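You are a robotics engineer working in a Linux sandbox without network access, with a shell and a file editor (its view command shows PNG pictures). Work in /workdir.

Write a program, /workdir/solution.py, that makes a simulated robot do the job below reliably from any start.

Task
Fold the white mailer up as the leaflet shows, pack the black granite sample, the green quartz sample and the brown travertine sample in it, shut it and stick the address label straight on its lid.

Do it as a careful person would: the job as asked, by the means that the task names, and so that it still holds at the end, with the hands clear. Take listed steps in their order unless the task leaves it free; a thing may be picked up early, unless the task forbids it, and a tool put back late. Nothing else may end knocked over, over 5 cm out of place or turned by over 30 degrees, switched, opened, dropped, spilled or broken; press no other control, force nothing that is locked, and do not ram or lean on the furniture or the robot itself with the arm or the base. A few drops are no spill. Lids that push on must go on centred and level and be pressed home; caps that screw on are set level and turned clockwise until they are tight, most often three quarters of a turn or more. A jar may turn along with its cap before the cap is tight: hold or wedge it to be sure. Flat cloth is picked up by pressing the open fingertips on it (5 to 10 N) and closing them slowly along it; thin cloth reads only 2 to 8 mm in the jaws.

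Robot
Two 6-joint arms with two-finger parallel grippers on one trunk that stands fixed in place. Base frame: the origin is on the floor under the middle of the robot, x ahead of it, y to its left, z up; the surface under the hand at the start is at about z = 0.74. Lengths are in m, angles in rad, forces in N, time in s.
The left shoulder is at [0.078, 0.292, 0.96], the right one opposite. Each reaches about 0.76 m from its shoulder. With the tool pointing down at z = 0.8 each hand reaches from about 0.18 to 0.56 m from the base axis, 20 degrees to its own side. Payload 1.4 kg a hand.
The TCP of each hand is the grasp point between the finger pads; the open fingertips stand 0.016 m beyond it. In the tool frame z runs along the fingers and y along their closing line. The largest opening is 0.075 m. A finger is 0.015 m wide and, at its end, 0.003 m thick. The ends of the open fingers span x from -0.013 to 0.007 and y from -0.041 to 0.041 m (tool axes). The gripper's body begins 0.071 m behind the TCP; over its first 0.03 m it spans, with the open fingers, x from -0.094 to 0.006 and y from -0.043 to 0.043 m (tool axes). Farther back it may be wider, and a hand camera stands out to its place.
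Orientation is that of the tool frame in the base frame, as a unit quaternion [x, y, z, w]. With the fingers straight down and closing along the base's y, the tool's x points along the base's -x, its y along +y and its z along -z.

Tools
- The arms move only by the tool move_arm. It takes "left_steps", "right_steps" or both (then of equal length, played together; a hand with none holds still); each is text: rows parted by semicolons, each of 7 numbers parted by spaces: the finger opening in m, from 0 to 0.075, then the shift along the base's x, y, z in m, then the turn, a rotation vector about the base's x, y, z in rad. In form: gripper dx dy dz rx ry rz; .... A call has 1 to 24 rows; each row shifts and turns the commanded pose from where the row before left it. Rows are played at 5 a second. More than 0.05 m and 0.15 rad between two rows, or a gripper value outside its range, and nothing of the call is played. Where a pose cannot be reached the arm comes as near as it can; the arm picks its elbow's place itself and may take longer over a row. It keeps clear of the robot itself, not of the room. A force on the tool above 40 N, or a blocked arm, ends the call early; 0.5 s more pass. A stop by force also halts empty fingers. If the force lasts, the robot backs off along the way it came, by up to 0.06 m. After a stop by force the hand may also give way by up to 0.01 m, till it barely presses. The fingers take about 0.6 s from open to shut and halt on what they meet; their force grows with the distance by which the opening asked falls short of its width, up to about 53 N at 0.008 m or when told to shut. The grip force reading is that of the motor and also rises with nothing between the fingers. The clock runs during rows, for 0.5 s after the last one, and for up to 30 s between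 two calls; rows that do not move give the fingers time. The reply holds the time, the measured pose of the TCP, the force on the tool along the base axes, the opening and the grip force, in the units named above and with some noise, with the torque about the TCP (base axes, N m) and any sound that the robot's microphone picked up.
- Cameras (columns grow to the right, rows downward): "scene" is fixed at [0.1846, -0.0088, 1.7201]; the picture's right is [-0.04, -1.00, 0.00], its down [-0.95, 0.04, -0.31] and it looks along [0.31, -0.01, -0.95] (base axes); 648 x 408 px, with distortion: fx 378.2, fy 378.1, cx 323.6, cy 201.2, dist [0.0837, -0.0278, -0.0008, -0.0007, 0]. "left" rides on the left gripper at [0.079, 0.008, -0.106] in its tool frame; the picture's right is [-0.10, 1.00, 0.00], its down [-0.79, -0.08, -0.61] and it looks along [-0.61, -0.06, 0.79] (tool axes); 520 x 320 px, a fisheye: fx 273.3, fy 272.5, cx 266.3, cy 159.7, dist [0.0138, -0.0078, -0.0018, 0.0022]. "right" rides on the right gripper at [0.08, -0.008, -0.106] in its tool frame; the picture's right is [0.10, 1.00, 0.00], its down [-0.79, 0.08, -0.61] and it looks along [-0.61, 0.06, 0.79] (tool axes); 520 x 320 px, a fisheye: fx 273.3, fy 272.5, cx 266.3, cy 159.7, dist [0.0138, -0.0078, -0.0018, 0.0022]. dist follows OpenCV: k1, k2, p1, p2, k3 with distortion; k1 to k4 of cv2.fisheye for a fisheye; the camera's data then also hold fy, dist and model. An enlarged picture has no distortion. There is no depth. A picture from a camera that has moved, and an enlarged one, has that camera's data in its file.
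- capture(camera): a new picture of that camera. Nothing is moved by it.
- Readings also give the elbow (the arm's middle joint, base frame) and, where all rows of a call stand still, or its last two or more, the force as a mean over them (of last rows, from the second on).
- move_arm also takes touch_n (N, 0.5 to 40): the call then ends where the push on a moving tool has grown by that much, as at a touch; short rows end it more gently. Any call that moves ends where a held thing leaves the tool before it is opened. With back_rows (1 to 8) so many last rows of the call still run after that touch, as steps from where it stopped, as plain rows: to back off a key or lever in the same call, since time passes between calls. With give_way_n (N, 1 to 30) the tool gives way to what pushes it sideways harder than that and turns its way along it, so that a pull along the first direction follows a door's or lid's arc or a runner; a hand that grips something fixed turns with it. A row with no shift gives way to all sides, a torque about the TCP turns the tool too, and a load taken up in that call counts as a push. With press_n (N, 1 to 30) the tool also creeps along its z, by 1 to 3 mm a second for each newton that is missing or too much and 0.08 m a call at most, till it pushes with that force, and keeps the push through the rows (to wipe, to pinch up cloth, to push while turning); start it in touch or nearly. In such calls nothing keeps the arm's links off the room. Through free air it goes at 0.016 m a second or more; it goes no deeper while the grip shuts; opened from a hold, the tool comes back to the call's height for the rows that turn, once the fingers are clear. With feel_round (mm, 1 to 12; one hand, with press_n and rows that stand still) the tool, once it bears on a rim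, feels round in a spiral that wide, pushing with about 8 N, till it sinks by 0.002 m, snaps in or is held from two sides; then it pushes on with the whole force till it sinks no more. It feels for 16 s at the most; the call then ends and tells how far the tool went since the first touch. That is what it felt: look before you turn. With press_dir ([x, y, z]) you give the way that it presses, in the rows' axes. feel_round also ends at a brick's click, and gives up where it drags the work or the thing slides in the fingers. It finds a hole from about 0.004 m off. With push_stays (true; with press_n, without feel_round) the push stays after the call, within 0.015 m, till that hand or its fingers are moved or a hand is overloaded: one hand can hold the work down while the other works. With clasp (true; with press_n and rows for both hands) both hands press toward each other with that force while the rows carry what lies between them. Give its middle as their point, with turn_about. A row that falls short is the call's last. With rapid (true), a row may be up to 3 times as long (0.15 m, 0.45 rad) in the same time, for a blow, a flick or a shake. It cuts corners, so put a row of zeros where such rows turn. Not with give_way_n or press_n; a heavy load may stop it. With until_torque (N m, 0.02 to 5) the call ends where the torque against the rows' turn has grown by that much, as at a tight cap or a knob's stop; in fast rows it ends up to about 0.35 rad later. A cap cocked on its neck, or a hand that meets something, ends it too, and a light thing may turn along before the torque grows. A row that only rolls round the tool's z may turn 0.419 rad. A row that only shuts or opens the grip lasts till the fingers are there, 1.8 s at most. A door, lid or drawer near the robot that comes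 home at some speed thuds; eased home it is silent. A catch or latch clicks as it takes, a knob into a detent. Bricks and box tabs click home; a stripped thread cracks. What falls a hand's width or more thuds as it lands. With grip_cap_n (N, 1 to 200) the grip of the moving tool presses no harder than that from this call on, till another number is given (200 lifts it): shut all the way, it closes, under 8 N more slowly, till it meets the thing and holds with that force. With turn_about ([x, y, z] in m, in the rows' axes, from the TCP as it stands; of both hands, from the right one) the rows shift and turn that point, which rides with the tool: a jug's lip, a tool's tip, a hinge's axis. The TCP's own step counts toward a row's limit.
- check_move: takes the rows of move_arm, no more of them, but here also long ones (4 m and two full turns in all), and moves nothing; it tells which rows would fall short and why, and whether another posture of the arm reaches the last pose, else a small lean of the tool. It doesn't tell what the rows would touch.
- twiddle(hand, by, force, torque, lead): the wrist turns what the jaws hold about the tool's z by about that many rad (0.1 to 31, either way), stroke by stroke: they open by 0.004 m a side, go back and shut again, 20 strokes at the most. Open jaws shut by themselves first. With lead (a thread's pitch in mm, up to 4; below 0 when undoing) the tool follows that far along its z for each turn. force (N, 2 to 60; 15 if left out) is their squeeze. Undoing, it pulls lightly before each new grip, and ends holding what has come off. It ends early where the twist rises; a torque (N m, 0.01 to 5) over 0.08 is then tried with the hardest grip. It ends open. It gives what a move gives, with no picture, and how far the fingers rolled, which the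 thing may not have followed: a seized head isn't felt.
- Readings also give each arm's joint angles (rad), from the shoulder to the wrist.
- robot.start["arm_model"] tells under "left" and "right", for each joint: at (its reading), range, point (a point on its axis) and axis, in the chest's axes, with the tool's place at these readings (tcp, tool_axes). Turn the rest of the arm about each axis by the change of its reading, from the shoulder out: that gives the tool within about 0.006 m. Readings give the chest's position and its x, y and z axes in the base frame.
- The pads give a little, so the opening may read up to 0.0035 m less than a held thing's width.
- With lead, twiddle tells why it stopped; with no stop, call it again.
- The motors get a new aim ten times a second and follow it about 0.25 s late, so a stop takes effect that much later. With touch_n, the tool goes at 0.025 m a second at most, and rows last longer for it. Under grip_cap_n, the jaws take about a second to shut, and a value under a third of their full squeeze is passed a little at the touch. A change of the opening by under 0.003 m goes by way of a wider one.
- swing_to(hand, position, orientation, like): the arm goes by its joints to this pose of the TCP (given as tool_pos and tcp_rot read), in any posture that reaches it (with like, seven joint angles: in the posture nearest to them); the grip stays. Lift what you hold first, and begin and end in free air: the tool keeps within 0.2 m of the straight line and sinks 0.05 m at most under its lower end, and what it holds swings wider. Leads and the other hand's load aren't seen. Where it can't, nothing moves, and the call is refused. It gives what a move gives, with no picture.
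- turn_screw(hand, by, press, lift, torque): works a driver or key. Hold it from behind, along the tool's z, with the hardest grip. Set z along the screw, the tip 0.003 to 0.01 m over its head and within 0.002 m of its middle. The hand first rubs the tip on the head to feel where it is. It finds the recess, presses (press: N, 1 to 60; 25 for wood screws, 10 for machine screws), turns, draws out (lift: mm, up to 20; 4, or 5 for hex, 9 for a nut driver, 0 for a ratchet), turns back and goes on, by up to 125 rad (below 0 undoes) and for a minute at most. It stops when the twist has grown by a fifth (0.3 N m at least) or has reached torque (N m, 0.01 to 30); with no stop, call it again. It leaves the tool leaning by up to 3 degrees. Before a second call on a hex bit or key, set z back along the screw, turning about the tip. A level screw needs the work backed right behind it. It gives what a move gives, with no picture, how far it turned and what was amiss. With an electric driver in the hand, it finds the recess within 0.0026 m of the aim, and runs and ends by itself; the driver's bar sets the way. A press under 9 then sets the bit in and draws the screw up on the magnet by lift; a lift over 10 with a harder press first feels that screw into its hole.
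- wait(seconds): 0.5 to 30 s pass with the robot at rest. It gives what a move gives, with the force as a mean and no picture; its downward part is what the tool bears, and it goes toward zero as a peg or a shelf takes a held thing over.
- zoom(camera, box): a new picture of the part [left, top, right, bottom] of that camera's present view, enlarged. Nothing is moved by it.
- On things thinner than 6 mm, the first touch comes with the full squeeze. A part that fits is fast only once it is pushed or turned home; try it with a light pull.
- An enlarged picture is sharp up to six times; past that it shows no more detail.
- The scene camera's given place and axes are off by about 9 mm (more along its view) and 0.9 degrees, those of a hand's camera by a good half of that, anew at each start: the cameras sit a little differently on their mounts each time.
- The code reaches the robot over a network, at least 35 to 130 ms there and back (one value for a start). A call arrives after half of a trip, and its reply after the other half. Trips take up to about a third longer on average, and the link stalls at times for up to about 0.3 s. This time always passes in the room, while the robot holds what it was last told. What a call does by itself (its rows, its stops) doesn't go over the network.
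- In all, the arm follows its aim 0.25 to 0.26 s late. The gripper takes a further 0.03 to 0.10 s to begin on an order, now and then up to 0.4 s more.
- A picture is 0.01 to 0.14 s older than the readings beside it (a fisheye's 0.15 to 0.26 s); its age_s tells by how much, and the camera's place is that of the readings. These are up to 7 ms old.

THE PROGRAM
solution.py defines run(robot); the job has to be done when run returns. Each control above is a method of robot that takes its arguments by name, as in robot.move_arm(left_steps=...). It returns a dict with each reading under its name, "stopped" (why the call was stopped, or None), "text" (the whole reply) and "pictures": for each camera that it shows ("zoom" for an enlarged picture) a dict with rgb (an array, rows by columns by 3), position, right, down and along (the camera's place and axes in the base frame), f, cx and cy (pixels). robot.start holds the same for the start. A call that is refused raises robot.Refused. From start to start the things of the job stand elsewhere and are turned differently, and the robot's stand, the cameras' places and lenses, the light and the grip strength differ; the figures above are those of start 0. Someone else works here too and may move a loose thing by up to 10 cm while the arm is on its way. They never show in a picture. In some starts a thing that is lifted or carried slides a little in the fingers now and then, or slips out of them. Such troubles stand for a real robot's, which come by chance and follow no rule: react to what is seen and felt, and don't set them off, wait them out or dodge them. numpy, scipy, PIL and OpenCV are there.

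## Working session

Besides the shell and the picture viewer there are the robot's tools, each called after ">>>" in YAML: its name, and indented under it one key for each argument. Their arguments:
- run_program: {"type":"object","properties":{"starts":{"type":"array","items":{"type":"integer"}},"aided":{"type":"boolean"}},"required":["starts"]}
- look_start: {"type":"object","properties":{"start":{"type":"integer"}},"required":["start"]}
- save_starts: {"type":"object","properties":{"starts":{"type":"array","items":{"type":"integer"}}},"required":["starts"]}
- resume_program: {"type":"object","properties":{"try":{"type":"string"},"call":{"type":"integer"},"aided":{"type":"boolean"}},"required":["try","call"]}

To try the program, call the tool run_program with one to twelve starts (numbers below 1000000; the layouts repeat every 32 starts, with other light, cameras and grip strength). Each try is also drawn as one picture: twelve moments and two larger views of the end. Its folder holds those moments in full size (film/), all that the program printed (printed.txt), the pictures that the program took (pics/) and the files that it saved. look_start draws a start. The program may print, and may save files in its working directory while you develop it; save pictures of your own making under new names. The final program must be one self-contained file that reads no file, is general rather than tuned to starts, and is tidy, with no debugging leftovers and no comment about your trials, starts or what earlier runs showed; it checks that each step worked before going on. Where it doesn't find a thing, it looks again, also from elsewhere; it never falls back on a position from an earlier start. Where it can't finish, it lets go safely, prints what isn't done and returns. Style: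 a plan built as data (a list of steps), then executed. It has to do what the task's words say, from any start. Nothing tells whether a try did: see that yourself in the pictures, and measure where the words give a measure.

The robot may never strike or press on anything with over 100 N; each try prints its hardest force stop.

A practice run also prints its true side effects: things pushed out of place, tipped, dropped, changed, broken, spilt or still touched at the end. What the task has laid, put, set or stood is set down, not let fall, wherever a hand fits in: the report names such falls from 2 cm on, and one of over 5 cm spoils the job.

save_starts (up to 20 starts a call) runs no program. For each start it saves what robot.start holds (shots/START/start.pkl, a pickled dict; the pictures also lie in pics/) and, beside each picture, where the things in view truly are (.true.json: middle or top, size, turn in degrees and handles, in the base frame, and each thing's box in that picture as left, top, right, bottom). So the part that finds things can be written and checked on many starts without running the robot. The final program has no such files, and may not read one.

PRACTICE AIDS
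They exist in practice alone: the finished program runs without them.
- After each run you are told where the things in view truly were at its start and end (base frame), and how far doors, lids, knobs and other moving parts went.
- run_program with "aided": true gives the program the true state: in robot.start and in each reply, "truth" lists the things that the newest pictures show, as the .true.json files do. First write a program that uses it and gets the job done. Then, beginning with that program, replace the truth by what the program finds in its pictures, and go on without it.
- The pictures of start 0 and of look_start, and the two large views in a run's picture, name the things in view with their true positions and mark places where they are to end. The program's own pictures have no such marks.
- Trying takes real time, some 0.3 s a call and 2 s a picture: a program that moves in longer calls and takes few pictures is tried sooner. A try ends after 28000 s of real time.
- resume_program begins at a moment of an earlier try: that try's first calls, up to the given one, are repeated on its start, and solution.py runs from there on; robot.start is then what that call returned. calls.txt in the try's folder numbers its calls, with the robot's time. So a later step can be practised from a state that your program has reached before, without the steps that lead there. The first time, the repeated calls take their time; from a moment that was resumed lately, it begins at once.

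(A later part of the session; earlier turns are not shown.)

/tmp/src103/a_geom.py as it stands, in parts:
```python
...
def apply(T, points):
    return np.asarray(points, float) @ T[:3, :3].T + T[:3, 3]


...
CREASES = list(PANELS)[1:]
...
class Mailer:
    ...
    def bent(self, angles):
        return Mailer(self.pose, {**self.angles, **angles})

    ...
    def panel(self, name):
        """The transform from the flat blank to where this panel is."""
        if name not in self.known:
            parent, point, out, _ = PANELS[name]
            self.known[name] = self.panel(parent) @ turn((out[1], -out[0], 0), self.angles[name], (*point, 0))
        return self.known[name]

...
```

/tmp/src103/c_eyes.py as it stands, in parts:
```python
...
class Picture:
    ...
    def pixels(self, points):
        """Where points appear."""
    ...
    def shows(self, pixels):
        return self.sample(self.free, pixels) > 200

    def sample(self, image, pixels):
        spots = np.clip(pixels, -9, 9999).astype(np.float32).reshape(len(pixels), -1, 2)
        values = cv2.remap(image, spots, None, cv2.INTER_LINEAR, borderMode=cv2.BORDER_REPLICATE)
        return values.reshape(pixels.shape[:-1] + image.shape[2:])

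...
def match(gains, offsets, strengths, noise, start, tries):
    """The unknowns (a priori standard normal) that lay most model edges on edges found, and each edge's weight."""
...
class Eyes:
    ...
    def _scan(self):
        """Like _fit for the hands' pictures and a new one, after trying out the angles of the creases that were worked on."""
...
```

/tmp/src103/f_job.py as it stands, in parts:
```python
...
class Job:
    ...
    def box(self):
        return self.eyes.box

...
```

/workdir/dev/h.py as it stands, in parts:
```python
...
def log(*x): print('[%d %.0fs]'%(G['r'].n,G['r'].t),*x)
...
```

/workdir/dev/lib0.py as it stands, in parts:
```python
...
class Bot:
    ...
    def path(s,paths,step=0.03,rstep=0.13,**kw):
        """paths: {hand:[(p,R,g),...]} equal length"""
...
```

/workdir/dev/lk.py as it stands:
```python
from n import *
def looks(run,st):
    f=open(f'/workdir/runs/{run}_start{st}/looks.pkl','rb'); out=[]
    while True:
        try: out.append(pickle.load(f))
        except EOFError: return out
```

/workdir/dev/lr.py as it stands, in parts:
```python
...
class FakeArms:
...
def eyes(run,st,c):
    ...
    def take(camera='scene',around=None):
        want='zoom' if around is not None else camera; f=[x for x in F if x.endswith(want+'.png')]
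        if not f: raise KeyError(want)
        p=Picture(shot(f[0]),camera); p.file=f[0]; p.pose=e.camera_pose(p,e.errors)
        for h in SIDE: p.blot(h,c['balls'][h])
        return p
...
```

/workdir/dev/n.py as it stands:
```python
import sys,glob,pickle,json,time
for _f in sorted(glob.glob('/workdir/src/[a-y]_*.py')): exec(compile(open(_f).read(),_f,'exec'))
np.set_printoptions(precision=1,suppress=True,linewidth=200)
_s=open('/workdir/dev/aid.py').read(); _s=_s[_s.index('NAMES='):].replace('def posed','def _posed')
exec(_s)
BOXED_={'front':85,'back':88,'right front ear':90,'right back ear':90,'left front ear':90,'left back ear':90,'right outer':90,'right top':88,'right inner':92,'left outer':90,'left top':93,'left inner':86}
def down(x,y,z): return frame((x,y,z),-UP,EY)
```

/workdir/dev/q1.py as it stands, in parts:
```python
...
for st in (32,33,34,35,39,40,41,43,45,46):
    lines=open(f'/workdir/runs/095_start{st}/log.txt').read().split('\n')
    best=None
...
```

```bash
cd /workdir/dev; cat > /tmp/q.py <<'E'
from lr import *
import re
ANG=np.arange(64,100,0.5)
def ripple(p,box):
    rims=np.array([apply(box.bent({"front":a}).panel("front"),[(u,-125.5,0) for u in np.r_[-72:73:1.0]]) for a in ANG])
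    px=p.pixels(rims); light=p.sample(p.layers,px)[...,1]; free=p.shows(px)
    d=np.abs(light[:,3:]-light[:,:-3]); ok=free[:,3:]&free[:,:-3]
    return (np.minimum(d,0.5)*ok).sum(1)/(ok.sum(1)+10),ok.sum(1)
for d in sorted(glob.glob('/workdir/runs/*_start*')):
    run,st=os.path.basename(d).split('_start')
    if int(run)<97 or not os.path.exists(d+'/looks.pkl'): continue
    L=open(d+'/log.txt').read().split('\n')
    i=[k for k,l in enumerate(L) if '== 51 lock_side right' in l]
    if not i: continue
    ns=[]
    for l in L[i[0]:]:
        if 'g75.0' in l or len(ns)>7: break
        m=re.match(r'\[(\d+) .*look',l)
        if m: ns.append(int(m[1]))
    try: C={c['n']:c for c in looks(run,st)}
    except Exception as ex: print(run,st,ex); continue
    out=[]
    for n in ns:
        if n not in C: continue
        c=C[n]
        try:
            e=eyes(run,st,c); e.loose=dict.fromkeys(CREASES,1.0)
            P=[e.take(h) for h in c['hands']]; e.pictures=P; f=e._scan(); e.box,e.errors=f[0],f[1]
            p=e.take(around=1)
        except Exception as ex: out.append(repr(ex)[:30]); continue
        r,k=ripple(p,e.box); j=r.argmax(); far=np.abs(ANG-ANG[j])>4
        out.append('%s%.0f>%.1f%s (%.2f/%.2f n%d)'%(''.join(h[0] for h in c['hands']),e.box.angles['front'],ANG[j],'=%.1f'%c['M'].angles['front'] if c.get('M') else '',r[j],r[far].max(),k[j]))
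    print(run,st,' '.join(out),flush=True)
E
time python3 - < /tmp/q.py
```

```text
097 100 l70>70.0=70.4 (0.32/0.06 n113) r86>93.5=91.2 (0.36/0.05 n111) 85>93.0=91.2 (0.31/0.10 n55) r85>90.5=89.0 (0.20/0.06 n77)
097 102 l70>70.5=70.1 (0.35/0.07 n142) r93>94.0=92.6 (0.28/0.07 n81) 91>92.5=92.6 (0.29/0.16 n50) 88>89.0=92.6 (0.27/0.15 n60) r88>87.0=87.0 (0.22/0.09 n9)
097 103 l70>69.0=69.6 (0.30/0.13 n42) r82>81.5=81.1 (0.27/0.10 n60) 83>87.5=81.2 (0.29/0.10 n61) r87>87.0=86.3 (0.29/0.12 n57)
097 104 l71>70.5=70.1 (0.30/0.09 n142) r88>88.0=87.3 (0.27/0.08 n70) 89>89.5=87.3 (0.32/0.10 n30) 88>88.5=87.3 (0.31/0.11 n33) r88>64.5=89.0 (0.08/0.06 n30) r90>90.0=89.0 (0.31/0.07 n122) l89>90.0=86.7 (0.33/0.12 n84) l87>86.0=85.0 (0.31/0.12 n82)
097 105 l71>71.0=71.2 (0.30/0.06 n137) r88>88.0=87.4 (0.35/0.06 n105) 85>88.0=87.4 (0.31/0.11 n39) r88>87.5=90.5 (0.11/0.05 n54) r91>91.0=91.1 (0.38/0.11 n109) r90>90.0=91.1 (0.36/0.09 n90) 83>83.0=89.6 (0.24/0.14 n39) r84>82.0=92.2 (0.07/0.06 n32)
097 107 l70>69.5=70.1 (0.28/0.07 n134) r86>86.5=85.9 (0.34/0.07 n105) 85>88.0=85.9 (0.32/0.13 n44) r88>88.5=90.0 (0.12/0.07 n53) r89>91.0=90.0 (0.38/0.06 n115) l90>91.0=87.8 (0.32/0.08 n97) l89>87.0=86.2 (0.37/0.08 n96) l87>87.5=86.1 (0.36/0.09 n94)
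097 108 l71>70.5=70.9 (0.25/0.07 n88) r85>85.0=84.6 (0.32/0.07 n90) 86>88.5=84.6 (0.33/0.08 n55) r87>88.5=89.0 (0.25/0.08 n61)
097 109 l70>69.5=69.5 (0.32/0.08 n142) r93>93.5=90.1 (0.29/0.07 n84) 89>90.0=90.1 (0.32/0.17 n38) 88>89.0=90.1 (0.32/0.15 n39) r88>77.5=85.9 (0.09/0.06 n19) r86>86.5=85.9 (0.35/0.09 n114) l86>87.0=84.4 (0.34/0.09 n105) l84>84.5=83.7 (0.35/0.11 n105)
097 110 l89>72.0=72.8 (0.18/0.18 n25) r84>90.5=87.4 (0.28/0.15 n44) 87>93.0=87.4 (0.30/0.21 n43) r87>92.0=87.4 (0.32/0.17 n47) r91>84.5=87.4 (0.23/0.18 n49) 85>88.0=87.4 (0.31/0.22 n43) r87>87.5=87.4 (0.31/0.16 n46) r87>87.5=86.4 (0.30/0.15 n48)
097 96 l70>70.5=69.1 (0.15/0.08 n10) r84>83.0=82.6 (0.23/0.09 n39) 82>84.5=83.2 (0.24/0.10 n41) r85>85.5=85.0 (0.20/0.11 n40) r85>85.0=85.0 (0.20/0.09 n42) l85>88.5=85.2 (0.24/0.06 n138) l84>84.5=84.1 (0.35/0.06 n142) l84>84.5=84.1 (0.36/0.06 n142)
097 97 l72>71.5=71.2 (0.20/0.15 n21) r85>84.5=83.7 (0.28/0.17 n39) 87>87.5=83.8 (0.31/0.20 n40) r88>89.0=87.7 (0.28/0.19 n40) r88>88.5=87.7 (0.29/0.16 n42) l88>90.0=87.6 (0.19/0.07 n142) l87>86.5=86.1 (0.31/0.06 n142) l87>87.0=86.1 (0.35/0.06 n142)
097 99 l71>71.0=71.0 (0.26/0.07 n142) r84>84.5=83.9 (0.31/0.06 n101) 84>88.0=83.9 (0.31/0.09 n44) 84>89.5=83.9 (0.29/0.10 n41) 84>93.5=83.9 (0.28/0.09 n39) 84>94.0=83.9 (0.29/0.07 n40) 84>94.0=83.9 (0.30/0.10 n43) r84>72.5=91.2 (0.09/0.08 n30)
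099 17 l72>71.5=71.9 (0.30/0.06 n110) r81>80.5=80.3 (0.30/0.07 n87) 85>86.0=80.4 (0.30/0.09 n49) r85>87.5=86.7 (0.23/0.09 n41) r87>87.5=86.7 (0.36/0.06 n100) l87>89.0=86.5 (0.33/0.07 n109) l86>86.0=85.2 (0.39/0.07 n109) l85>86.0=85.2 (0.38/0.08 n107)
099 18 l70>70.0=69.9 (0.33/0.06 n124) r88>88.5=88.2 (0.33/0.06 n104) 89>89.0=88.2 (0.31/0.07 n73) 86>86.0=88.2 (0.34/0.07 n84) r86>86.5=86.2 (0.29/0.06 n54) r86>86.5=86.2 (0.34/0.07 n102) l86>87.0=84.9 (0.28/0.06 n133) l85>85.5=84.5 (0.37/0.08 n131)
099 19 l71>70.5=70.6 (0.30/0.11 n75) r84>84.0=83.5 (0.36/0.11 n71) 85>85.5=83.5 (0.35/0.08 n63) r85>85.5=83.3 (0.36/0.08 n59) r84>84.5=83.3 (0.36/0.09 n73) l83>86.5=83.6 (0.30/0.05 n138) l83>84.0=83.6 (0.39/0.05 n137) l84>84.0=83.7 (0.39/0.05 n138)
099 21 l70>69.5=70.5 (0.33/0.10 n142) r86>92.5=92.6 (0.34/0.05 n81) 87>94.0=92.6 (0.09/0.03 n5) r86>91.5=90.3 (0.31/0.09 n38)
099 22 l71>71.0=71.0 (0.35/0.07 n142) r91>91.5=90.4 (0.31/0.05 n95) 88>88.5=90.4 (0.30/0.12 n62) 84>83.5=90.4 (0.34/0.11 n73) r83>83.0=84.6 (0.31/0.11 n29) r85>85.0=84.6 (0.37/0.06 n118) l85>86.5=84.6 (0.30/0.05 n118) l84>83.5=83.1 (0.38/0.06 n117)
099 24 l71>71.0=70.9 (0.28/0.13 n69) r85>85.0=84.2 (0.30/0.09 n57) 86>86.5=84.9 (0.33/0.11 n56) r86>88.0=87.6 (0.30/0.09 n53) r88>88.5=87.6 (0.32/0.09 n56) l88>89.0=86.4 (0.21/0.08 n142) l86>84.5=84.3 (0.32/0.09 n142) l85>85.5=84.2 (0.35/0.09 n142)
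099 25 l70>70.0=70.4 (0.32/0.07 n129) r86>90.5=89.7 (0.37/0.05 n107) 85>90.5=89.7 (0.31/0.15 n42) r86>88.5=91.2 (0.13/0.09 n46) l76>74.0=78.7 (0.14/0.08 n42) r86>92.0=89.6 (0.38/0.06 n109) 86>93.0=89.6 (0.30/0.09 n42) r86>92.5=92.0 (0.15/0.07 n55)
099 26 l69>68.5=68.4 (0.32/0.08 n142) r87>87.0=85.9 (0.33/0.06 n99) 87>88.0=86.3 (0.30/0.11 n72) 86>86.0=86.3 (0.32/0.10 n77) r86>87.0=86.6 (0.30/0.06 n30) r87>87.5=86.6 (0.36/0.05 n116) l87>88.0=86.5 (0.31/0.07 n115) l86>85.5=85.1 (0.36/0.07 n115)
099 27 l69>68.0=68.8 (0.28/0.08 n142) r88>76.0=92.5 (0.09/0.03 n7) 85>79.0=92.5 (0.04/0.03 n1) r89>65.5=91.1 (0.05/0.00 n2)
102 36 l72>71.0=71.4 (0.28/0.09 n142) r89>93.5=92.6 (0.31/0.09 n30) 85>78.0=92.6 (0.16/0.05 n14) r92>92.0=90.6 (0.23/0.07 n15) r91>91.5=90.6 (0.38/0.06 n119) l92>92.5=90.3 (0.33/0.15 n33) l90>89.5=88.2 (0.33/0.14 n35) l89>90.0=88.1 (0.34/0.11 n33)
102 42 l70>70.0=70.0 (0.25/0.06 n101) r90>91.0=89.7 (0.23/0.07 n94) 89>89.5=89.7 (0.26/0.07 n64) 86>86.0=89.7 (0.27/0.06 n66) r86>86.5=86.2 (0.22/0.08 n62)
102 44 l71>70.5=70.8 (0.11/0.01 n4) r84>84.0=83.4 (0.29/0.13 n29) 84>84.0=83.4 (0.31/0.13 n30) r85>87.5=85.0 (0.29/0.15 n29) r86>85.5=85.0 (0.30/0.13 n32) l86>88.5=85.5 (0.22/0.07 n142) l85>85.0=84.6 (0.34/0.07 n142) l85>85.5=84.5 (0.36/0.07 n142)
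102 47 l71>87.0=70.9 (0.16/0.13 n16) r85>84.5=83.7 (0.26/0.12 n46) 85>85.0=83.7 (0.31/0.12 n48) r86>86.5=84.1 (0.28/0.10 n47) r85>85.0=84.1 (0.30/0.11 n49) l85>87.5=84.3 (0.24/0.06 n142) l84>84.5=83.5 (0.33/0.06 n142) l84>84.0=83.6 (0.36/0.06 n142)
102 48 l71>71.0=71.1 (0.29/0.09 n142) r84>92.5=88.6 (0.31/0.11 n42) 84>85.5=88.6 (0.18/0.09 n14) r84>65.5=91.1 (0.11/0.01 n14) r84>92.0=91.1 (0.36/0.08 n120) 84>92.0=89.2 (0.37/0.07 n142) l90>89.5=89.2 (0.37/0.08 n142) r82>94.0=91.0 (0.14/0.07 n42)
102 49 l70>69.5=69.7 (0.31/0.07 n142) r81>81.5=80.7 (0.34/0.09 n84) 86>86.5=80.7 (0.33/0.12 n60) r86>86.5=87.7 (0.27/0.10 n28)
102 50 l69>69.0=68.8 (0.29/0.05 n126) r87>87.5=86.7 (0.30/0.06 n105) 88>87.5=86.7 (0.30/0.06 n73) 87>87.0=86.7 (0.30/0.07 n74) 86>86.5=86.7 (0.30/0.06 n74) r86>87.0=87.1 (0.27/0.10 n51) r87>87.5=87.1 (0.31/0.06 n104) l88>89.0=86.9 (0.21/0.05 n133)
102 52 l70>70.0=70.1 (0.26/0.05 n137) r86>86.0=85.2 (0.33/0.04 n98) 83>87.5=85.2 (0.33/0.13 n45) r84>75.0=86.5 (0.10/0.10 n25)
102 54 l71>71.0=70.2 (0.35/0.07 n142) r91>91.5=90.3 (0.31/0.08 n82) 87>87.0=91.0 (0.29/0.12 n63) r86>87.0=87.3 (0.27/0.13 n19) r88>89.0=87.3 (0.34/0.08 n121) l88>90.5=87.3 (0.32/0.09 n112) l87>87.5=86.0 (0.34/0.08 n112) l87>88.0=85.9 (0.34/0.09 n110)
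102 55 l70>69.0=69.6 (0.27/0.07 n124) r85>85.0=84.7 (0.28/0.11 n106) 85>86.0=84.7 (0.21/0.13 n48) r86>85.5=88.1 (0.13/0.09 n56) r88>88.5=88.1 (0.32/0.08 n115) l88>89.5=86.8 (0.32/0.08 n98) l87>86.0=84.9 (0.38/0.09 n100) l85>86.0=84.9 (0.37/0.11 n98)
102 59 l69>69.0=69.5 (0.31/0.08 n142) r85>92.0=91.0 (0.35/0.07 n91) 85>93.5=91.8 (0.29/0.11 n20) r85>67.0=91.6 (0.05/0.02 n13)
104 160 l71>70.5 (0.31/0.07 n142) r80>86.0 (0.32/0.08 n98) 81>91.5 (0.29/0.09 n57) 81>94.0 (0.27/0.09 n55) 81>94.5 (0.26/0.09 n54) 81>94.5 (0.28/0.08 n57) 81>94.5 (0.28/0.09 n60) r81>93.0 (0.29/0.07 n33)
104 161 l72>71.5 (0.30/0.08 n103) r83>83.0 (0.35/0.09 n76) 85>85.5 (0.35/0.08 n71) r86>88.0 (0.26/0.08 n73)
104 163 l72>71.5 (0.29/0.06 n103) r85>85.0 (0.34/0.08 n91) 85>85.5 (0.34/0.09 n63) 83>88.5 (0.31/0.09 n59) 83>90.5 (0.32/0.08 n57) 83>92.0 (0.29/0.09 n56) 83>93.5 (0.29/0.09 n54) r83>94.0 (0.28/0.09 n55)
104 164 l70>70.0 (0.31/0.09 n142) r85>93.5 (0.34/0.09 n76) 85>83.0 (0.07/0.05 n18) r91>94.0 (0.11/0.09 n4) r91>91.0 (0.38/0.08 n117) l90>90.5 (0.37/0.11 n51) l88>87.5 (0.37/0.12 n51) l87>87.5 (0.37/0.13 n50)
104 165 l70>70.0 (0.34/0.06 n142) r80>90.5 (0.33/0.05 n100) 81>94.5 (0.31/0.08 n44) 81>95.0 (0.32/0.08 n43) 82>96.5 (0.32/0.05 n45) 81>95.5 (0.33/0.05 n46) 83>97.0 (0.34/0.04 n50) r80>93.0 (0.15/0.08 n32)
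104 166 l72>72.5 (0.36/0.06 n142) r94>94.5 (0.27/0.05 n100) 90>91.0 (0.29/0.09 n79) 87>87.0 (0.31/0.09 n81) r87>87.0 (0.27/0.07 n55) r88>89.0 (0.32/0.06 n117) l88>89.5 (0.28/0.06 n133) l87>87.0 (0.34/0.05 n132)
104 53 l71>71.0 (0.32/0.07 n142) r92>92.5 (0.28/0.06 n84) 84>90.0 (0.30/0.16 n45) 86>86.0 (0.30/0.14 n64) r86>85.5 (0.11/0.10 n4) r87>88.0 (0.33/0.07 n119) l87>87.0 (0.32/0.08 n116) l85>85.5 (0.33/0.07 n116)
104 60 l70>68.5 (0.24/0.15 n29) r84>84.0 (0.23/0.09 n56) 85>85.0 (0.25/0.10 n56) r86>87.0 (0.23/0.11 n56) r84>84.5 (0.22/0.08 n56) l84>87.0 (0.27/0.06 n137) l84>84.0 (0.38/0.06 n142) l83>84.0 (0.39/0.06 n142)
104 61 l71>69.5 (0.26/0.08 n69) r80>79.0 (0.27/0.07 n78) 87>87.0 (0.26/0.10 n60) 87>87.0 (0.26/0.10 n59) r86>86.5 (0.26/0.10 n55)
104 62 l69>68.5 (0.29/0.07 n142) r89>88.5 (0.37/0.06 n100) 84>86.5 (0.30/0.17 n41) r85>87.0 (0.07/0.05 n37) r88>88.0 (0.37/0.07 n115) l88>89.0 (0.34/0.09 n97) l87>85.5 (0.37/0.08 n101) l85>86.0 (0.36/0.10 n95)
104 63 l70>70.5 (0.34/0.08 n142) r93>93.5 (0.31/0.06 n88) 88>88.5 (0.33/0.16 n45) 85>85.5 (0.31/0.17 n50) r86>85.0 (0.11/0.11 n5) r86>86.5 (0.36/0.09 n119) l87>88.0 (0.34/0.07 n106) l86>84.5 (0.36/0.07 n106)
real	1m24.571s
user	2m37.155s
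sys	0m0.589s
```

```bash
cd /workdir; p(){ echo "---- $1"; cut -c1-190 runs/104_start$1/log.txt | awk -F'[][ ]' -v a=$2 -v b=$3 '{ if ($2+0>=a && $2+0<=b || $0 ~ /table /) print }'; }; p 166 205 250; p 166 56 66; p 53 340 362
```

```text
---- 166
[57 87s] table (196 -357) (886 366) leaflet 686 carrier right stuck [] slide 2 start(390 150 -102) twist(20 -40 0) topple(310 15 -8) sides(360 195 -90) gr>l30(599 296) br>r50(635 -256) bl>r4
[75 127s] table (196 -357) (886 366) leaflet 686 carrier right stuck [] slide 2 start(390 150 -102) twist(20 -40 0) topple(310 15 -8) sides(360 195 -90) gr>l30(599 296) br>l15(527 332) bl>r4
[205 400s]     R (359 160 812) d (0 -1 -1 -0 0 -0) F (-2 -3 1) g0.0
[206 401s]     R (359 160 756) d (-1 -0 1 -0 0 -0) F (-2 -1 2) g0.0
[207 402s]     R (359 161 753) d (0 1 -2 -0 0 -0) F (-3 -5 2) g0.0
[208 403s]     R (358 161 745) d (0 0 0 -0 -0 0) F (-0 -2 1) g0.0
[209 405s]     R (357 161 741) d (-1 1 -4 0 1 0) F (-2 -7 18) g0.0
[210 408s]     L (259 347 846) d (1 1 1 0 -0 -0) F (1 1 0) g0.0
[212 408s] look l 0.88  (358 196 -89) front=79 back=61 flap=3 LW=3 RBE=-3 RW=2
[213 409s]     L (256 346 844) d (-1 -1 -0 -0 -0 0) F (1 1 0) g0.0
[214 410s]     L (270 311 764) d (-0 1 -0 -0 0 -0) F (1 1 1) g0.0
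[215 411s]     L (270 310 756) d (-0 -0 -0 0 0 0) F (-1 0 1) g0.0
[216 415s]     L (328 248 758) d (3 -0 -2 0 -1 0) F (-1 0 2) g0.0
[218 424s]     L (326 300 755) d (-1 -2 -2 -0 0 1) F (-1 -1 0) g0.0
[219 426s]     L (314 340 846) d (0 -2 -2 -0 0 1) F (-1 -1 -1) g0.0
[221 426s] look l 0.92  (359 196 -89) front=73 back=61 flap=3 LFE=84 LW=2 RBE=-3 RW=3
[222 428s] ck 41
[222 428s] == 41 fold_ear left back cpu67 wall725
[222 428s] TROUBLE the left hand cannot take a pose fold_ear:2093 approach:1388 travel:1370 travel:488
[222 428s]     L (314 339 847) d (0 -2 -1 -0 0 1) F (1 -0 -1) g0.0
[222 428s]     R (357 162 741) d (0 1 0 0 -0 -0) F (-2 -7 18) g0.0
[224 430s]     R (353 150 810) d (0 -2 -13 -1 -1 -0) F (-3 -2 -1) g0.0
[225 433s]     L (279 440 920) d (-1 -0 -0 -0 0 0) F (3 1 0) g0.0
[227 440s]     R (281 -441 920) d (1 -1 -0 0 -1 -0) F (-2 1 -1) g0.0
[228 440s] look  0.96  (359 196 -89) front=73 back=61 flap=4 LFE=84 LW=3 RI=2 RBE=-2 RW=3
[228 440s] == 40 fold_ear left front cpu67 wall737
[228 440s] == 41 fold_ear left back cpu67 wall737
[230 447s]     R (361 160 811) d (2 -1 -2 -0 0 -0) F (-2 -3 -0) g0.0
[232 447s] look r 0.88  (358 197 -89) front=73 back=61 lid=-2 flap=5 LT=2 LFE=84 LW=3 RO=-2 RI=2 RBE=5 RFE=-2 RW=4
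[233 449s]     R (360 162 812) d (0 0 -1 -0 -0 -0) F (3 2 -1) g0.0
[234 450s]     R (358 162 757) d (-1 1 2 -0 -0 -0) F (-3 -4 0) g0.0
[235 450s]     R (358 160 753) d (-1 -1 -2 -0 -0 -0) F (2 2 -0) g0.0
[236 452s]     R (358 162 746) d (0 0 0 0 -0 0) F (2 2 0) g0.0
[237 454s]     R (358 167 741) d (1 5 -5 2 1 0) F (0 -5 19) g0.0
[237 454s] TROUBLE the left hand cannot take a pose fold_ear:2093 approach:1388 travel:1370 travel:488
[237 454s]     L (279 439 920) d (-1 -1 0 -0 0 -0) F (1 -1 -0) g0.0
[237 454s]     R (358 167 741) d (0 0 0 -0 0 0) F (0 -5 19) g0.0
[239 456s]     R (359 145 806) d (0 -7 -15 -2 -1 -0) F (1 1 -2) g0.0
[241 462s]     R (280 -439 922) d (-0 1 2 -1 0 0) F (1 -2 0) g0.0
[242 462s] look  0.94  (361 201 -89) front=73 back=61 flap=4 LT=2 LFE=83 LW=3 RO=-2 RI=2 RFE=-2 RW=4
[242 462s] == 40 fold_ear left front cpu69 wall765
[242 462s] == 41 fold_ear left back cpu69 wall765
[244 470s]     R (359 166 812) d (-2 1 -1 -0 0 0) F (-5 -5 1) g0.0
[246 470s] look r 0.88  (361 202 -89) front=73 back=61 lid=-2 flap=5 LT=2 LFE=83 LW=3 RO=-3 RI=2 RBE=5 RFE=-2 RW=4
[247 471s]     R (362 167 812) d (1 1 -0 -0 -0 -0) F (-3 -3 0) g0.0
[248 472s]     R (362 166 756) d (1 -0 1 -0 -0 -0) F (-0 0 1) g0.0
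[249 473s]     R (361 167 755) d (0 0 0 -0 -0 -0) F (-0 -0 0) g0.0
[250 475s]     R (361 169 745) d (0 0 0 0 -0 0) F (1 2 2) g0.0
---- 166
[56 87s] label 1.84 1.00 (437 -212 -68) 
[56 87s] == 31 find_stones cpu15 wall174
[57 87s] == 32 choose_places cpu18 wall182
[57 87s] table (196 -357) (886 366) leaflet 686 carrier right stuck [] slide 2 start(390 150 -102) twist(20 -40 0) topple(310 15 -8) sides(360 195 -90) gr>l30(599 296) br>r50(635 -256) bl>r4
[57 87s] == 33 clear_stones cpu36 wall206
[58 114s]     L (507 233 812) d (-2 1 -0 -0 -0 -0) F (-0 1 1) g70.1
[59 114s] stone green left True (512 251) 
[60 116s]     L (509 245 767) d (-2 -3 -1 -0 -0 0) F (1 0 1) g70.1
[61 116s]     L (511 249 764) d (0 1 -0 -0 -0 0) F (-2 0 1) g70.1
[62 118s]     L (512 249 742) d (0 0 0 -0 0 0) F (-2 -0 0) g70.1
[63 119s]     L (513 249 742) d (1 0 -1 -0 -0 -0) F (0 0 -0) g70.1
[64 121s]     L (513 250 743) d (1 1 -1 0 -0 0) F (1 0 0) g0.0
[64 121s] TROUBLE the left hand has missed the green quartz sample clear_stones:1831 park_stone:1786 pick_stone:1737 grip:529
[64 121s]     L (513 250 743) d (1 1 -1 0 -0 0) F (1 0 0) g0.0
[64 121s]     R (280 -441 927) d (-0 0 6 0 -0 -0) F (-0 0 -0) g74.9
[66 122s]     L (509 241 823) d (-1 3 -1 0 0 -0) F (1 -1 -1) g0.0
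[75 127s] table (196 -357) (886 366) leaflet 686 carrier right stuck [] slide 2 start(390 150 -102) twist(20 -40 0) topple(310 15 -8) sides(360 195 -90) gr>l30(599 296) br>l15(527 332) bl>r4
---- 53
[58 84s] table (199 -294) (922 429) leaflet 686 carrier left stuck [] slide 2 start(350 30 -96) twist(20 0 0) topple(310 -15 4) sides(375 135 -85) bl>l30(611 368) br>l30(635 236)
[340 601s]     L (355 201 768) d (2 -2 -0 -0 -0 -0) F (-0 0 3) g32.2
[341 602s]     L (356 204 766) d (2 -0 0 -0 -0 0) F (-3 2 7) g23.8
[342 603s]     L (358 204 764) d (-7 -1 -3 -0 2 -0) F (-2 2 6) g24.4
[344 605s]     L (362 210 765) d (-3 0 -2 -0 1 -0) F (-4 1 2) g13.6
[344 605s]     L (362 210 765) d (-3 0 -2 -0 1 -0) F (-4 1 2) g13.6
[345 607s]     L (362 211 765) d (-3 2 -2 0 1 -0) F (-1 -1 0) g8.7
[346 608s]     L (362 211 765) d (-3 2 -2 0 1 -0) F (-0 -0 -0) g8.7
[347 609s]     L (362 211 765) d (-3 2 -2 0 1 -0) F (-0 -1 1) g8.7
[348 610s]     L (362 211 764) d (0 0 0 0 0 -0) F (-1 0 0) g8.7
[349 612s]     heard: click, click
[349 612s]     L (363 211 761) d (0 0 0 0 -0 -0) F (-7 -0 18) g8.7
[349 612s] TROUBLE stopped in row 8 (left hand): the force on the tool passed its limit at 41 N (the readings are from after the  lock_side:2253 press:522 go:475 move:2624 move:450
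[349 612s]     L (363 211 761) d (0 0 0 0 -0 -0) F (-7 -0 18) g8.7
[349 612s]     R (363 51 753) d (1 -1 2 1 0 -1) F (1 0 -1) g8.4
[351 614s]     L (361 212 758) d (-2 1 -2 -0 1 0) F (0 0 2) g35.7
[352 615s]     L (347 212 839) d (-3 1 -3 -0 1 -0) F (0 1 -1) g35.7
[353 617s]     R (364 52 754) d (1 1 1 0 -0 -0) F (0 0 1) g36.5
[354 619s]     R (349 51 832) d (-0 -0 -2 0 0 0) F (1 -1 -1) g36.5
[355 622s]     L (279 441 920) d (-1 1 0 0 -0 1) F (0 0 0) g35.7
[356 627s]     R (279 -441 920) d (-1 -1 0 -0 -0 -0) F (-2 2 -1) g36.5
[357 627s] look  0.78  (360 122 -91) front=84 back=86 lid=-3 flap=3 LO=90 LT=70 LI=108 LBE=90 LFE=90 RO=90 RT=88 RI=92 RBE=90 RFE=90 RW=2
[357 627s] == 60 spread_ears left cpu50 wall1117
[357 627s] == 61 raise_side left cpu50 wall1117
[357 627s] == 62 lock_side left cpu50 wall1117
[358 631s]     L (328 203 831) d (1 0 1 0 0 -0) F (-1 0 1) g29.9
[360 631s] look l 0.76  (360 123 -91) front=84 back=86 lid=-3 flap=3 LO=89 LT=71 LI=108 LBE=90 LFE=90 RO=90 RT=88 RI=92 RBE=90 RFE=90 RW=2
[361 632s]     L (328 203 831) d (0 -0 1 -0 -0 0) F (1 -0 -0) g29.9
[362 634s]     L (367 196 767) d (0 -2 0 -0 -0 0) F (-1 -0 1) g29.9
```

```bash
cd /workdir; p(){ echo "---- $1"; cut -c1-150 runs/104_start$1/log.txt | awk -F'[][ ]' -v a=$2 -v b=$3 '{ if ($2+0>=a && $2+0<=b) print }'; }; p 60 655 725; sed -n '/^def take_label/,$p' src/j_lid.py
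```

```text
---- 60
[655 988s]     R (281 -439 920) d (1 1 -0 0 -0 -0) F (-3 1 -1) g0.0
[657 988s] look l 0.61  (425 -68 -90) front=83 back=86 lid=98 flap=87 LO=89 LT=88 LI=91 LBE=90 LFE=90 LW=88 RO=90 RT=89 RI=92 RBE=90 RFE=90 RW=88
[658 990s] ck 110
[658 990s] == 110 take_label cpu70 wall1715
[659 996s]     L (281 439 920) d (1 -1 -0 0 -0 -0) F (-1 0 -1) g0.0
[662 996s] look  0.60  (425 -67 -90) front=82 back=86 lid=100 flap=87 LO=89 LT=88 LI=92 LBE=90 LFE=90 LW=88 RO=90 RT=89 RI=92 RBE=90 RFE=90 RW=88
[664 996s] label 1.84 1.00 (554 -82 -99) 
[666 1005s]     R (492 -71 844) d (7 -0 33 1 -6 -1) F (0 -0 14) g28.5
[667 1005s] label 1.85 1.00 (554 -82 -99) 
[668 1007s]     R (493 -72 833) d (8 -1 22 -1 -4 -2) F (-6 -3 30) g27.2
[669 1008s]     R (532 -82 846) d (0 0 0 0 0 -0) F (-4 -2 5) g26.6
[669 1008s] TROUBLE stopped in row 5 (right hand): the force on the tool passed its limit at 43 N (the readings are from after the take_label:2440 fol
[669 1008s]     L (282 439 920) d (2 -1 -0 0 -0 -0) F (-0 -0 0) g0.0
[669 1008s]     R (532 -82 846) d (0 0 0 0 0 -0) F (-4 -2 5) g26.6
[671 1010s]     R (530 -78 906) d (-2 3 -15 -1 3 1) F (1 0 -3) g29.6
[673 1018s]     R (280 -440 920) d (0 -0 -0 -1 -0 -0) F (2 -0 -0) g29.6
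[676 1018s] look  0.69  (455 -70 -89) front=82 back=88 lid=104 flap=87 LO=89 LT=88 LI=92 LBE=90 LFE=90 LW=88 RO=90 RT=89 RI=92 RBE=90 RFE=90 RW=88
[676 1018s] == 110 take_label cpu74 wall1753
[677 1018s] look  0.69  (455 -70 -89) front=82 back=89 lid=105 flap=87 LO=89 LT=88 LI=92 LBE=90 LFE=90 LW=88 RO=90 RT=89 RI=92 RBE=90 RFE=90 RW=88
[679 1018s] label 1.63 1.00 (554 -82 -99) 
[681 1027s]     L (496 -57 838) d (8 2 26 -5 -4 2) F (2 4 8) g29.3
[682 1027s] label 1.86 1.00 (554 -82 -99) 
[683 1028s]     L (494 -61 835) d (6 -2 23 -4 -4 2) F (0 8 17) g28.3
[684 1029s]     L (531 -94 835) d (3 -17 35 -7 -5 -2) F (-8 6 19) g28.3
[685 1030s]     L (532 -95 834) d (5 -17 34 -6 -4 -1) F (-6 5 20) g28.1
[686 1031s]     L (532 -94 828) d (4 -16 28 -7 -3 -1) F (-4 4 20) g10.1
[687 1032s]     L (532 -94 828) d (4 -16 28 -7 -3 -1) F (-2 1 19) g0.0
[688 1036s]     L (525 -77 844) d (-10 1 -36 6 6 -2) F (-1 -0 -3) g0.0
[688 1036s] == 111 lay_label cpu76 wall1778
[689 1038s]     L (425 -88 873) d (1 -0 2 0 -0 -0) F (2 -3 -3) g0.0
[693 1038s] look l 0.63  (430 -179 -87) front=82 back=88 lid=106 flap=87 LO=89 LT=88 LI=92 LBE=90 LFE=90 LW=88 RO=90 RT=89 RI=92 RBE=90 RFE=90 RW=88
[694 1040s]     L (400 -198 870) d (-1 0 -0 0 0 -0) F (-2 5 1) g0.0
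[698 1040s] look l 0.59  (431 -179 -87) front=83 back=89 lid=99 flap=87 LO=89 LT=88 LI=92 LBE=90 LFE=90 LW=88 RO=90 RT=89 RI=92 RBE=90 RFE=90 RW=88
[699 1042s]     L (401 -198 872) d (-0 -0 2 -0 -0 0) F (-2 3 1) g0.0
[700 1042s] label turn None 
[701 1042s] label 1.83 1.00 (554 -82 -99) 
[701 1042s] TROUBLE the label has stayed on its feeder lay_label:2458
[701 1042s]     L (401 -198 872) d (-0 -0 2 -0 -0 0) F (-2 3 1) g0.0
[701 1042s]     R (280 -440 920) d (-0 -0 -0 -0 -0 -0) F (-0 0 0) g29.6
[704 1050s]     L (279 440 918) d (-1 0 -2 -0 0 -0) F (1 1 0) g0.0
[705 1050s] look  0.67  (431 -178 -87) front=82 back=89 lid=99 flap=87 LO=89 LT=88 LI=92 LBE=90 LFE=90 LW=88 RO=90 RT=89 RI=92 RBE=90 RFE=90 RW=88
[705 1050s] == 110 take_label cpu77 wall1800
[706 1050s] look  0.63  (431 -178 -87) front=82 back=89 lid=101 flap=87 LO=89 LT=88 LI=92 LBE=90 LFE=90 LW=88 RO=90 RT=89 RI=92 RBE=90 RFE=90 RW=88
[708 1050s] label 1.84 1.00 (554 -82 -99) 
[710 1058s]     L (503 -41 811) d (2 1 -1 0 0 0) F (0 -1 0) g30.0
[711 1058s] label 1.83 1.00 (554 -82 -99) 
[712 1059s]     L (502 -43 811) d (0 -1 -1 0 0 -0) F (0 0 -1) g30.0
[713 1060s]     L (526 -78 802) d (-2 -1 2 0 -0 -0) F (-2 1 1) g30.0
[714 1061s]     L (528 -77 800) d (1 0 0 0 -0 -0) F (-2 2 1) g30.0
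[715 1062s]     L (529 -77 799) d (0 -0 -1 -0 0 -0) F (-1 0 -0) g10.1
[716 1064s]     L (529 -78 802) d (1 -1 2 -0 -0 -0) F (-2 0 1) g0.4
[717 1068s]     L (534 -79 878) d (-0 -0 -2 -0 0 -0) F (0 -0 -1) g0.4
[717 1068s] == 111 lay_label cpu79 wall1823
[718 1070s]     L (400 -199 873) d (-2 -1 2 -0 0 -0) F (-2 3 1) g0.4
[720 1070s] look l 0.67  (431 -179 -87) front=82 back=89 lid=104 flap=87 LO=89 LT=88 LI=92 LBE=90 LFE=90 LW=88 RO=90 RT=89 RI=92 RBE=90 RFE=90 RW=88
[721 1071s]     L (401 -198 869) d (-1 0 -2 -0 0 0) F (-2 4 1) g0.4
[722 1071s] label turn 0.0 
[723 1072s]     L (402 -198 870) d (-0 -0 -1 -0 0 0) F (-1 2 0) g0.4
[724 1073s]     L (403 -198 853) d (1 1 -0 0 0 0) F (0 -1 -0) g0.4
[725 1074s]     L (402 -198 843) d (-0 1 -0 0 0 0) F (-0 1 1) g0.4
def take_label(job):
    """Peels the label off its feeder by the end that stands out."""
    arms, table = job.arms, job.table

    def ease(pinch):
        hand, *way = pinch
        poses = [table.label @ label_pinch(height, 15, *way) for height in (0, 80)]
        poses = np.array([behind(45, poses[0])] + poses + [job.box.pose @ ON_LID @ label_pinch(height, 22, *way) for height in (55, 10)])
        free = Room(job.things(without=["label"]), floor=TABLE - 5).clearance(balls_at(hand, joints_for(hand, poses)[0], 20))
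        return min(arms.spare(hand, poses).min(), free[:, FINGERS:].min(), 10) - abs(way[1]) / 10

    if job.pinch:
        return
    job.rest(L, R)
    job.look()
    require(table.see_label(), "the label is not in sight")
    hand, *way = max(((hand, flip, slant) for hand in SIDE for flip in (1, -1) for slant in range(-45, 46, 15)), key=ease)
    T = table.label @ label_pinch(0, 15, *way)
    job.travel(hand, behind(45, T), 30)
    require(not table.label_gone(), "the label has been moved")
    arms.settle({hand: behind(45, T)})
    arms.follow({hand: [T]}, slack=8)
    arms.jaws(hand, 10)
    arms.jaws(hand, 0, grip_cap_n=200)
    job.pinch = (hand, *way)
    peeling = ((-27, 7), (-26, 15), (-24, 25), (-20, 45), (-20, 80))
    arms.go(hand, *[table.label @ label_pinch(height, 15, *way, along) for along, height in peeling], step=6)


def lay_label(job):
    """Lays the label straight on the lid, where the other hand holds it while the fingers let go."""
    arms, (hand, flip, slant), other = job.arms, job.pinch, OTHER[job.pinch[0]]
    if job.laid:
        return
    job.rest(other)
    job.approach(hand, sided(hand, ON_LID @ label_pinch(55, 22, flip, slant, -31)), 0, without=["label"], bulk=25, least=0.25)
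    askew = job.table.label_turn(arms.pose(hand) @ inverse(label_pinch(0, 0, flip, slant)))
    if askew is None and not job.table.label_gone():
        job.pinch = None
        raise Trouble("the label has stayed on its feeder")
    lid = job.box.pose @ ON_LID
    arms.follow({hand: [lid @ label_pinch(height, 22, flip, slant - (askew or 0), -30) for height in (55, 38, 28, 18, 9)]}, slack=6)
    job.travel(other, up(30, lid @ sided(other, dab(0, 17))), 16)
    bear_down(job, other, lid @ sided(other, dab(0, 17)), 10)
    arms.jaws(hand, 10)
    job.laid = True
    arms.go(hand, shift(-35 * unit(arms.aim[hand][:3, 2] * (1, 1, 0))) @ arms.aim[hand], step=3)
    arms.go(hand, up(45, behind(12, arms.aim[hand])))
    arms.lift(other, 40)


def smooth_label(job):
    """Dabs the label down all over, and makes sure that it lies straight on a lid that is shut."""
    hand = OTHER[job.pinch[0]]
    job.rest(OTHER[hand])
    job.approach(hand, shift(SIDE[hand] * ON_LID[0, 3], 0, 124) @ dab(0, 8), 30, least=0.25)
    for u, v in ((0, 8), (0, -8), (0, -22), (17, -20), (17, 20), (-17, 20), (-17, -20)):
        bear_down(job, hand, job.box.pose @ ON_LID @ sided(hand, dab(u, v)), 8)
        job.arms.lift(hand, 14)
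    job.arms.lift(hand, 50)
    job.rest(L, R)
    job.look(least=0.25)
    require(job.box.angles["back"] + job.box.angles["lid"] > 174, "the lid has not stayed shut")
    askew = job.table.label_turn(job.box.pose @ ON_LID)
    job.laid = askew is not None
    require(askew is not None and abs(askew) < 6, "the label does not lie straight on the lid")
```

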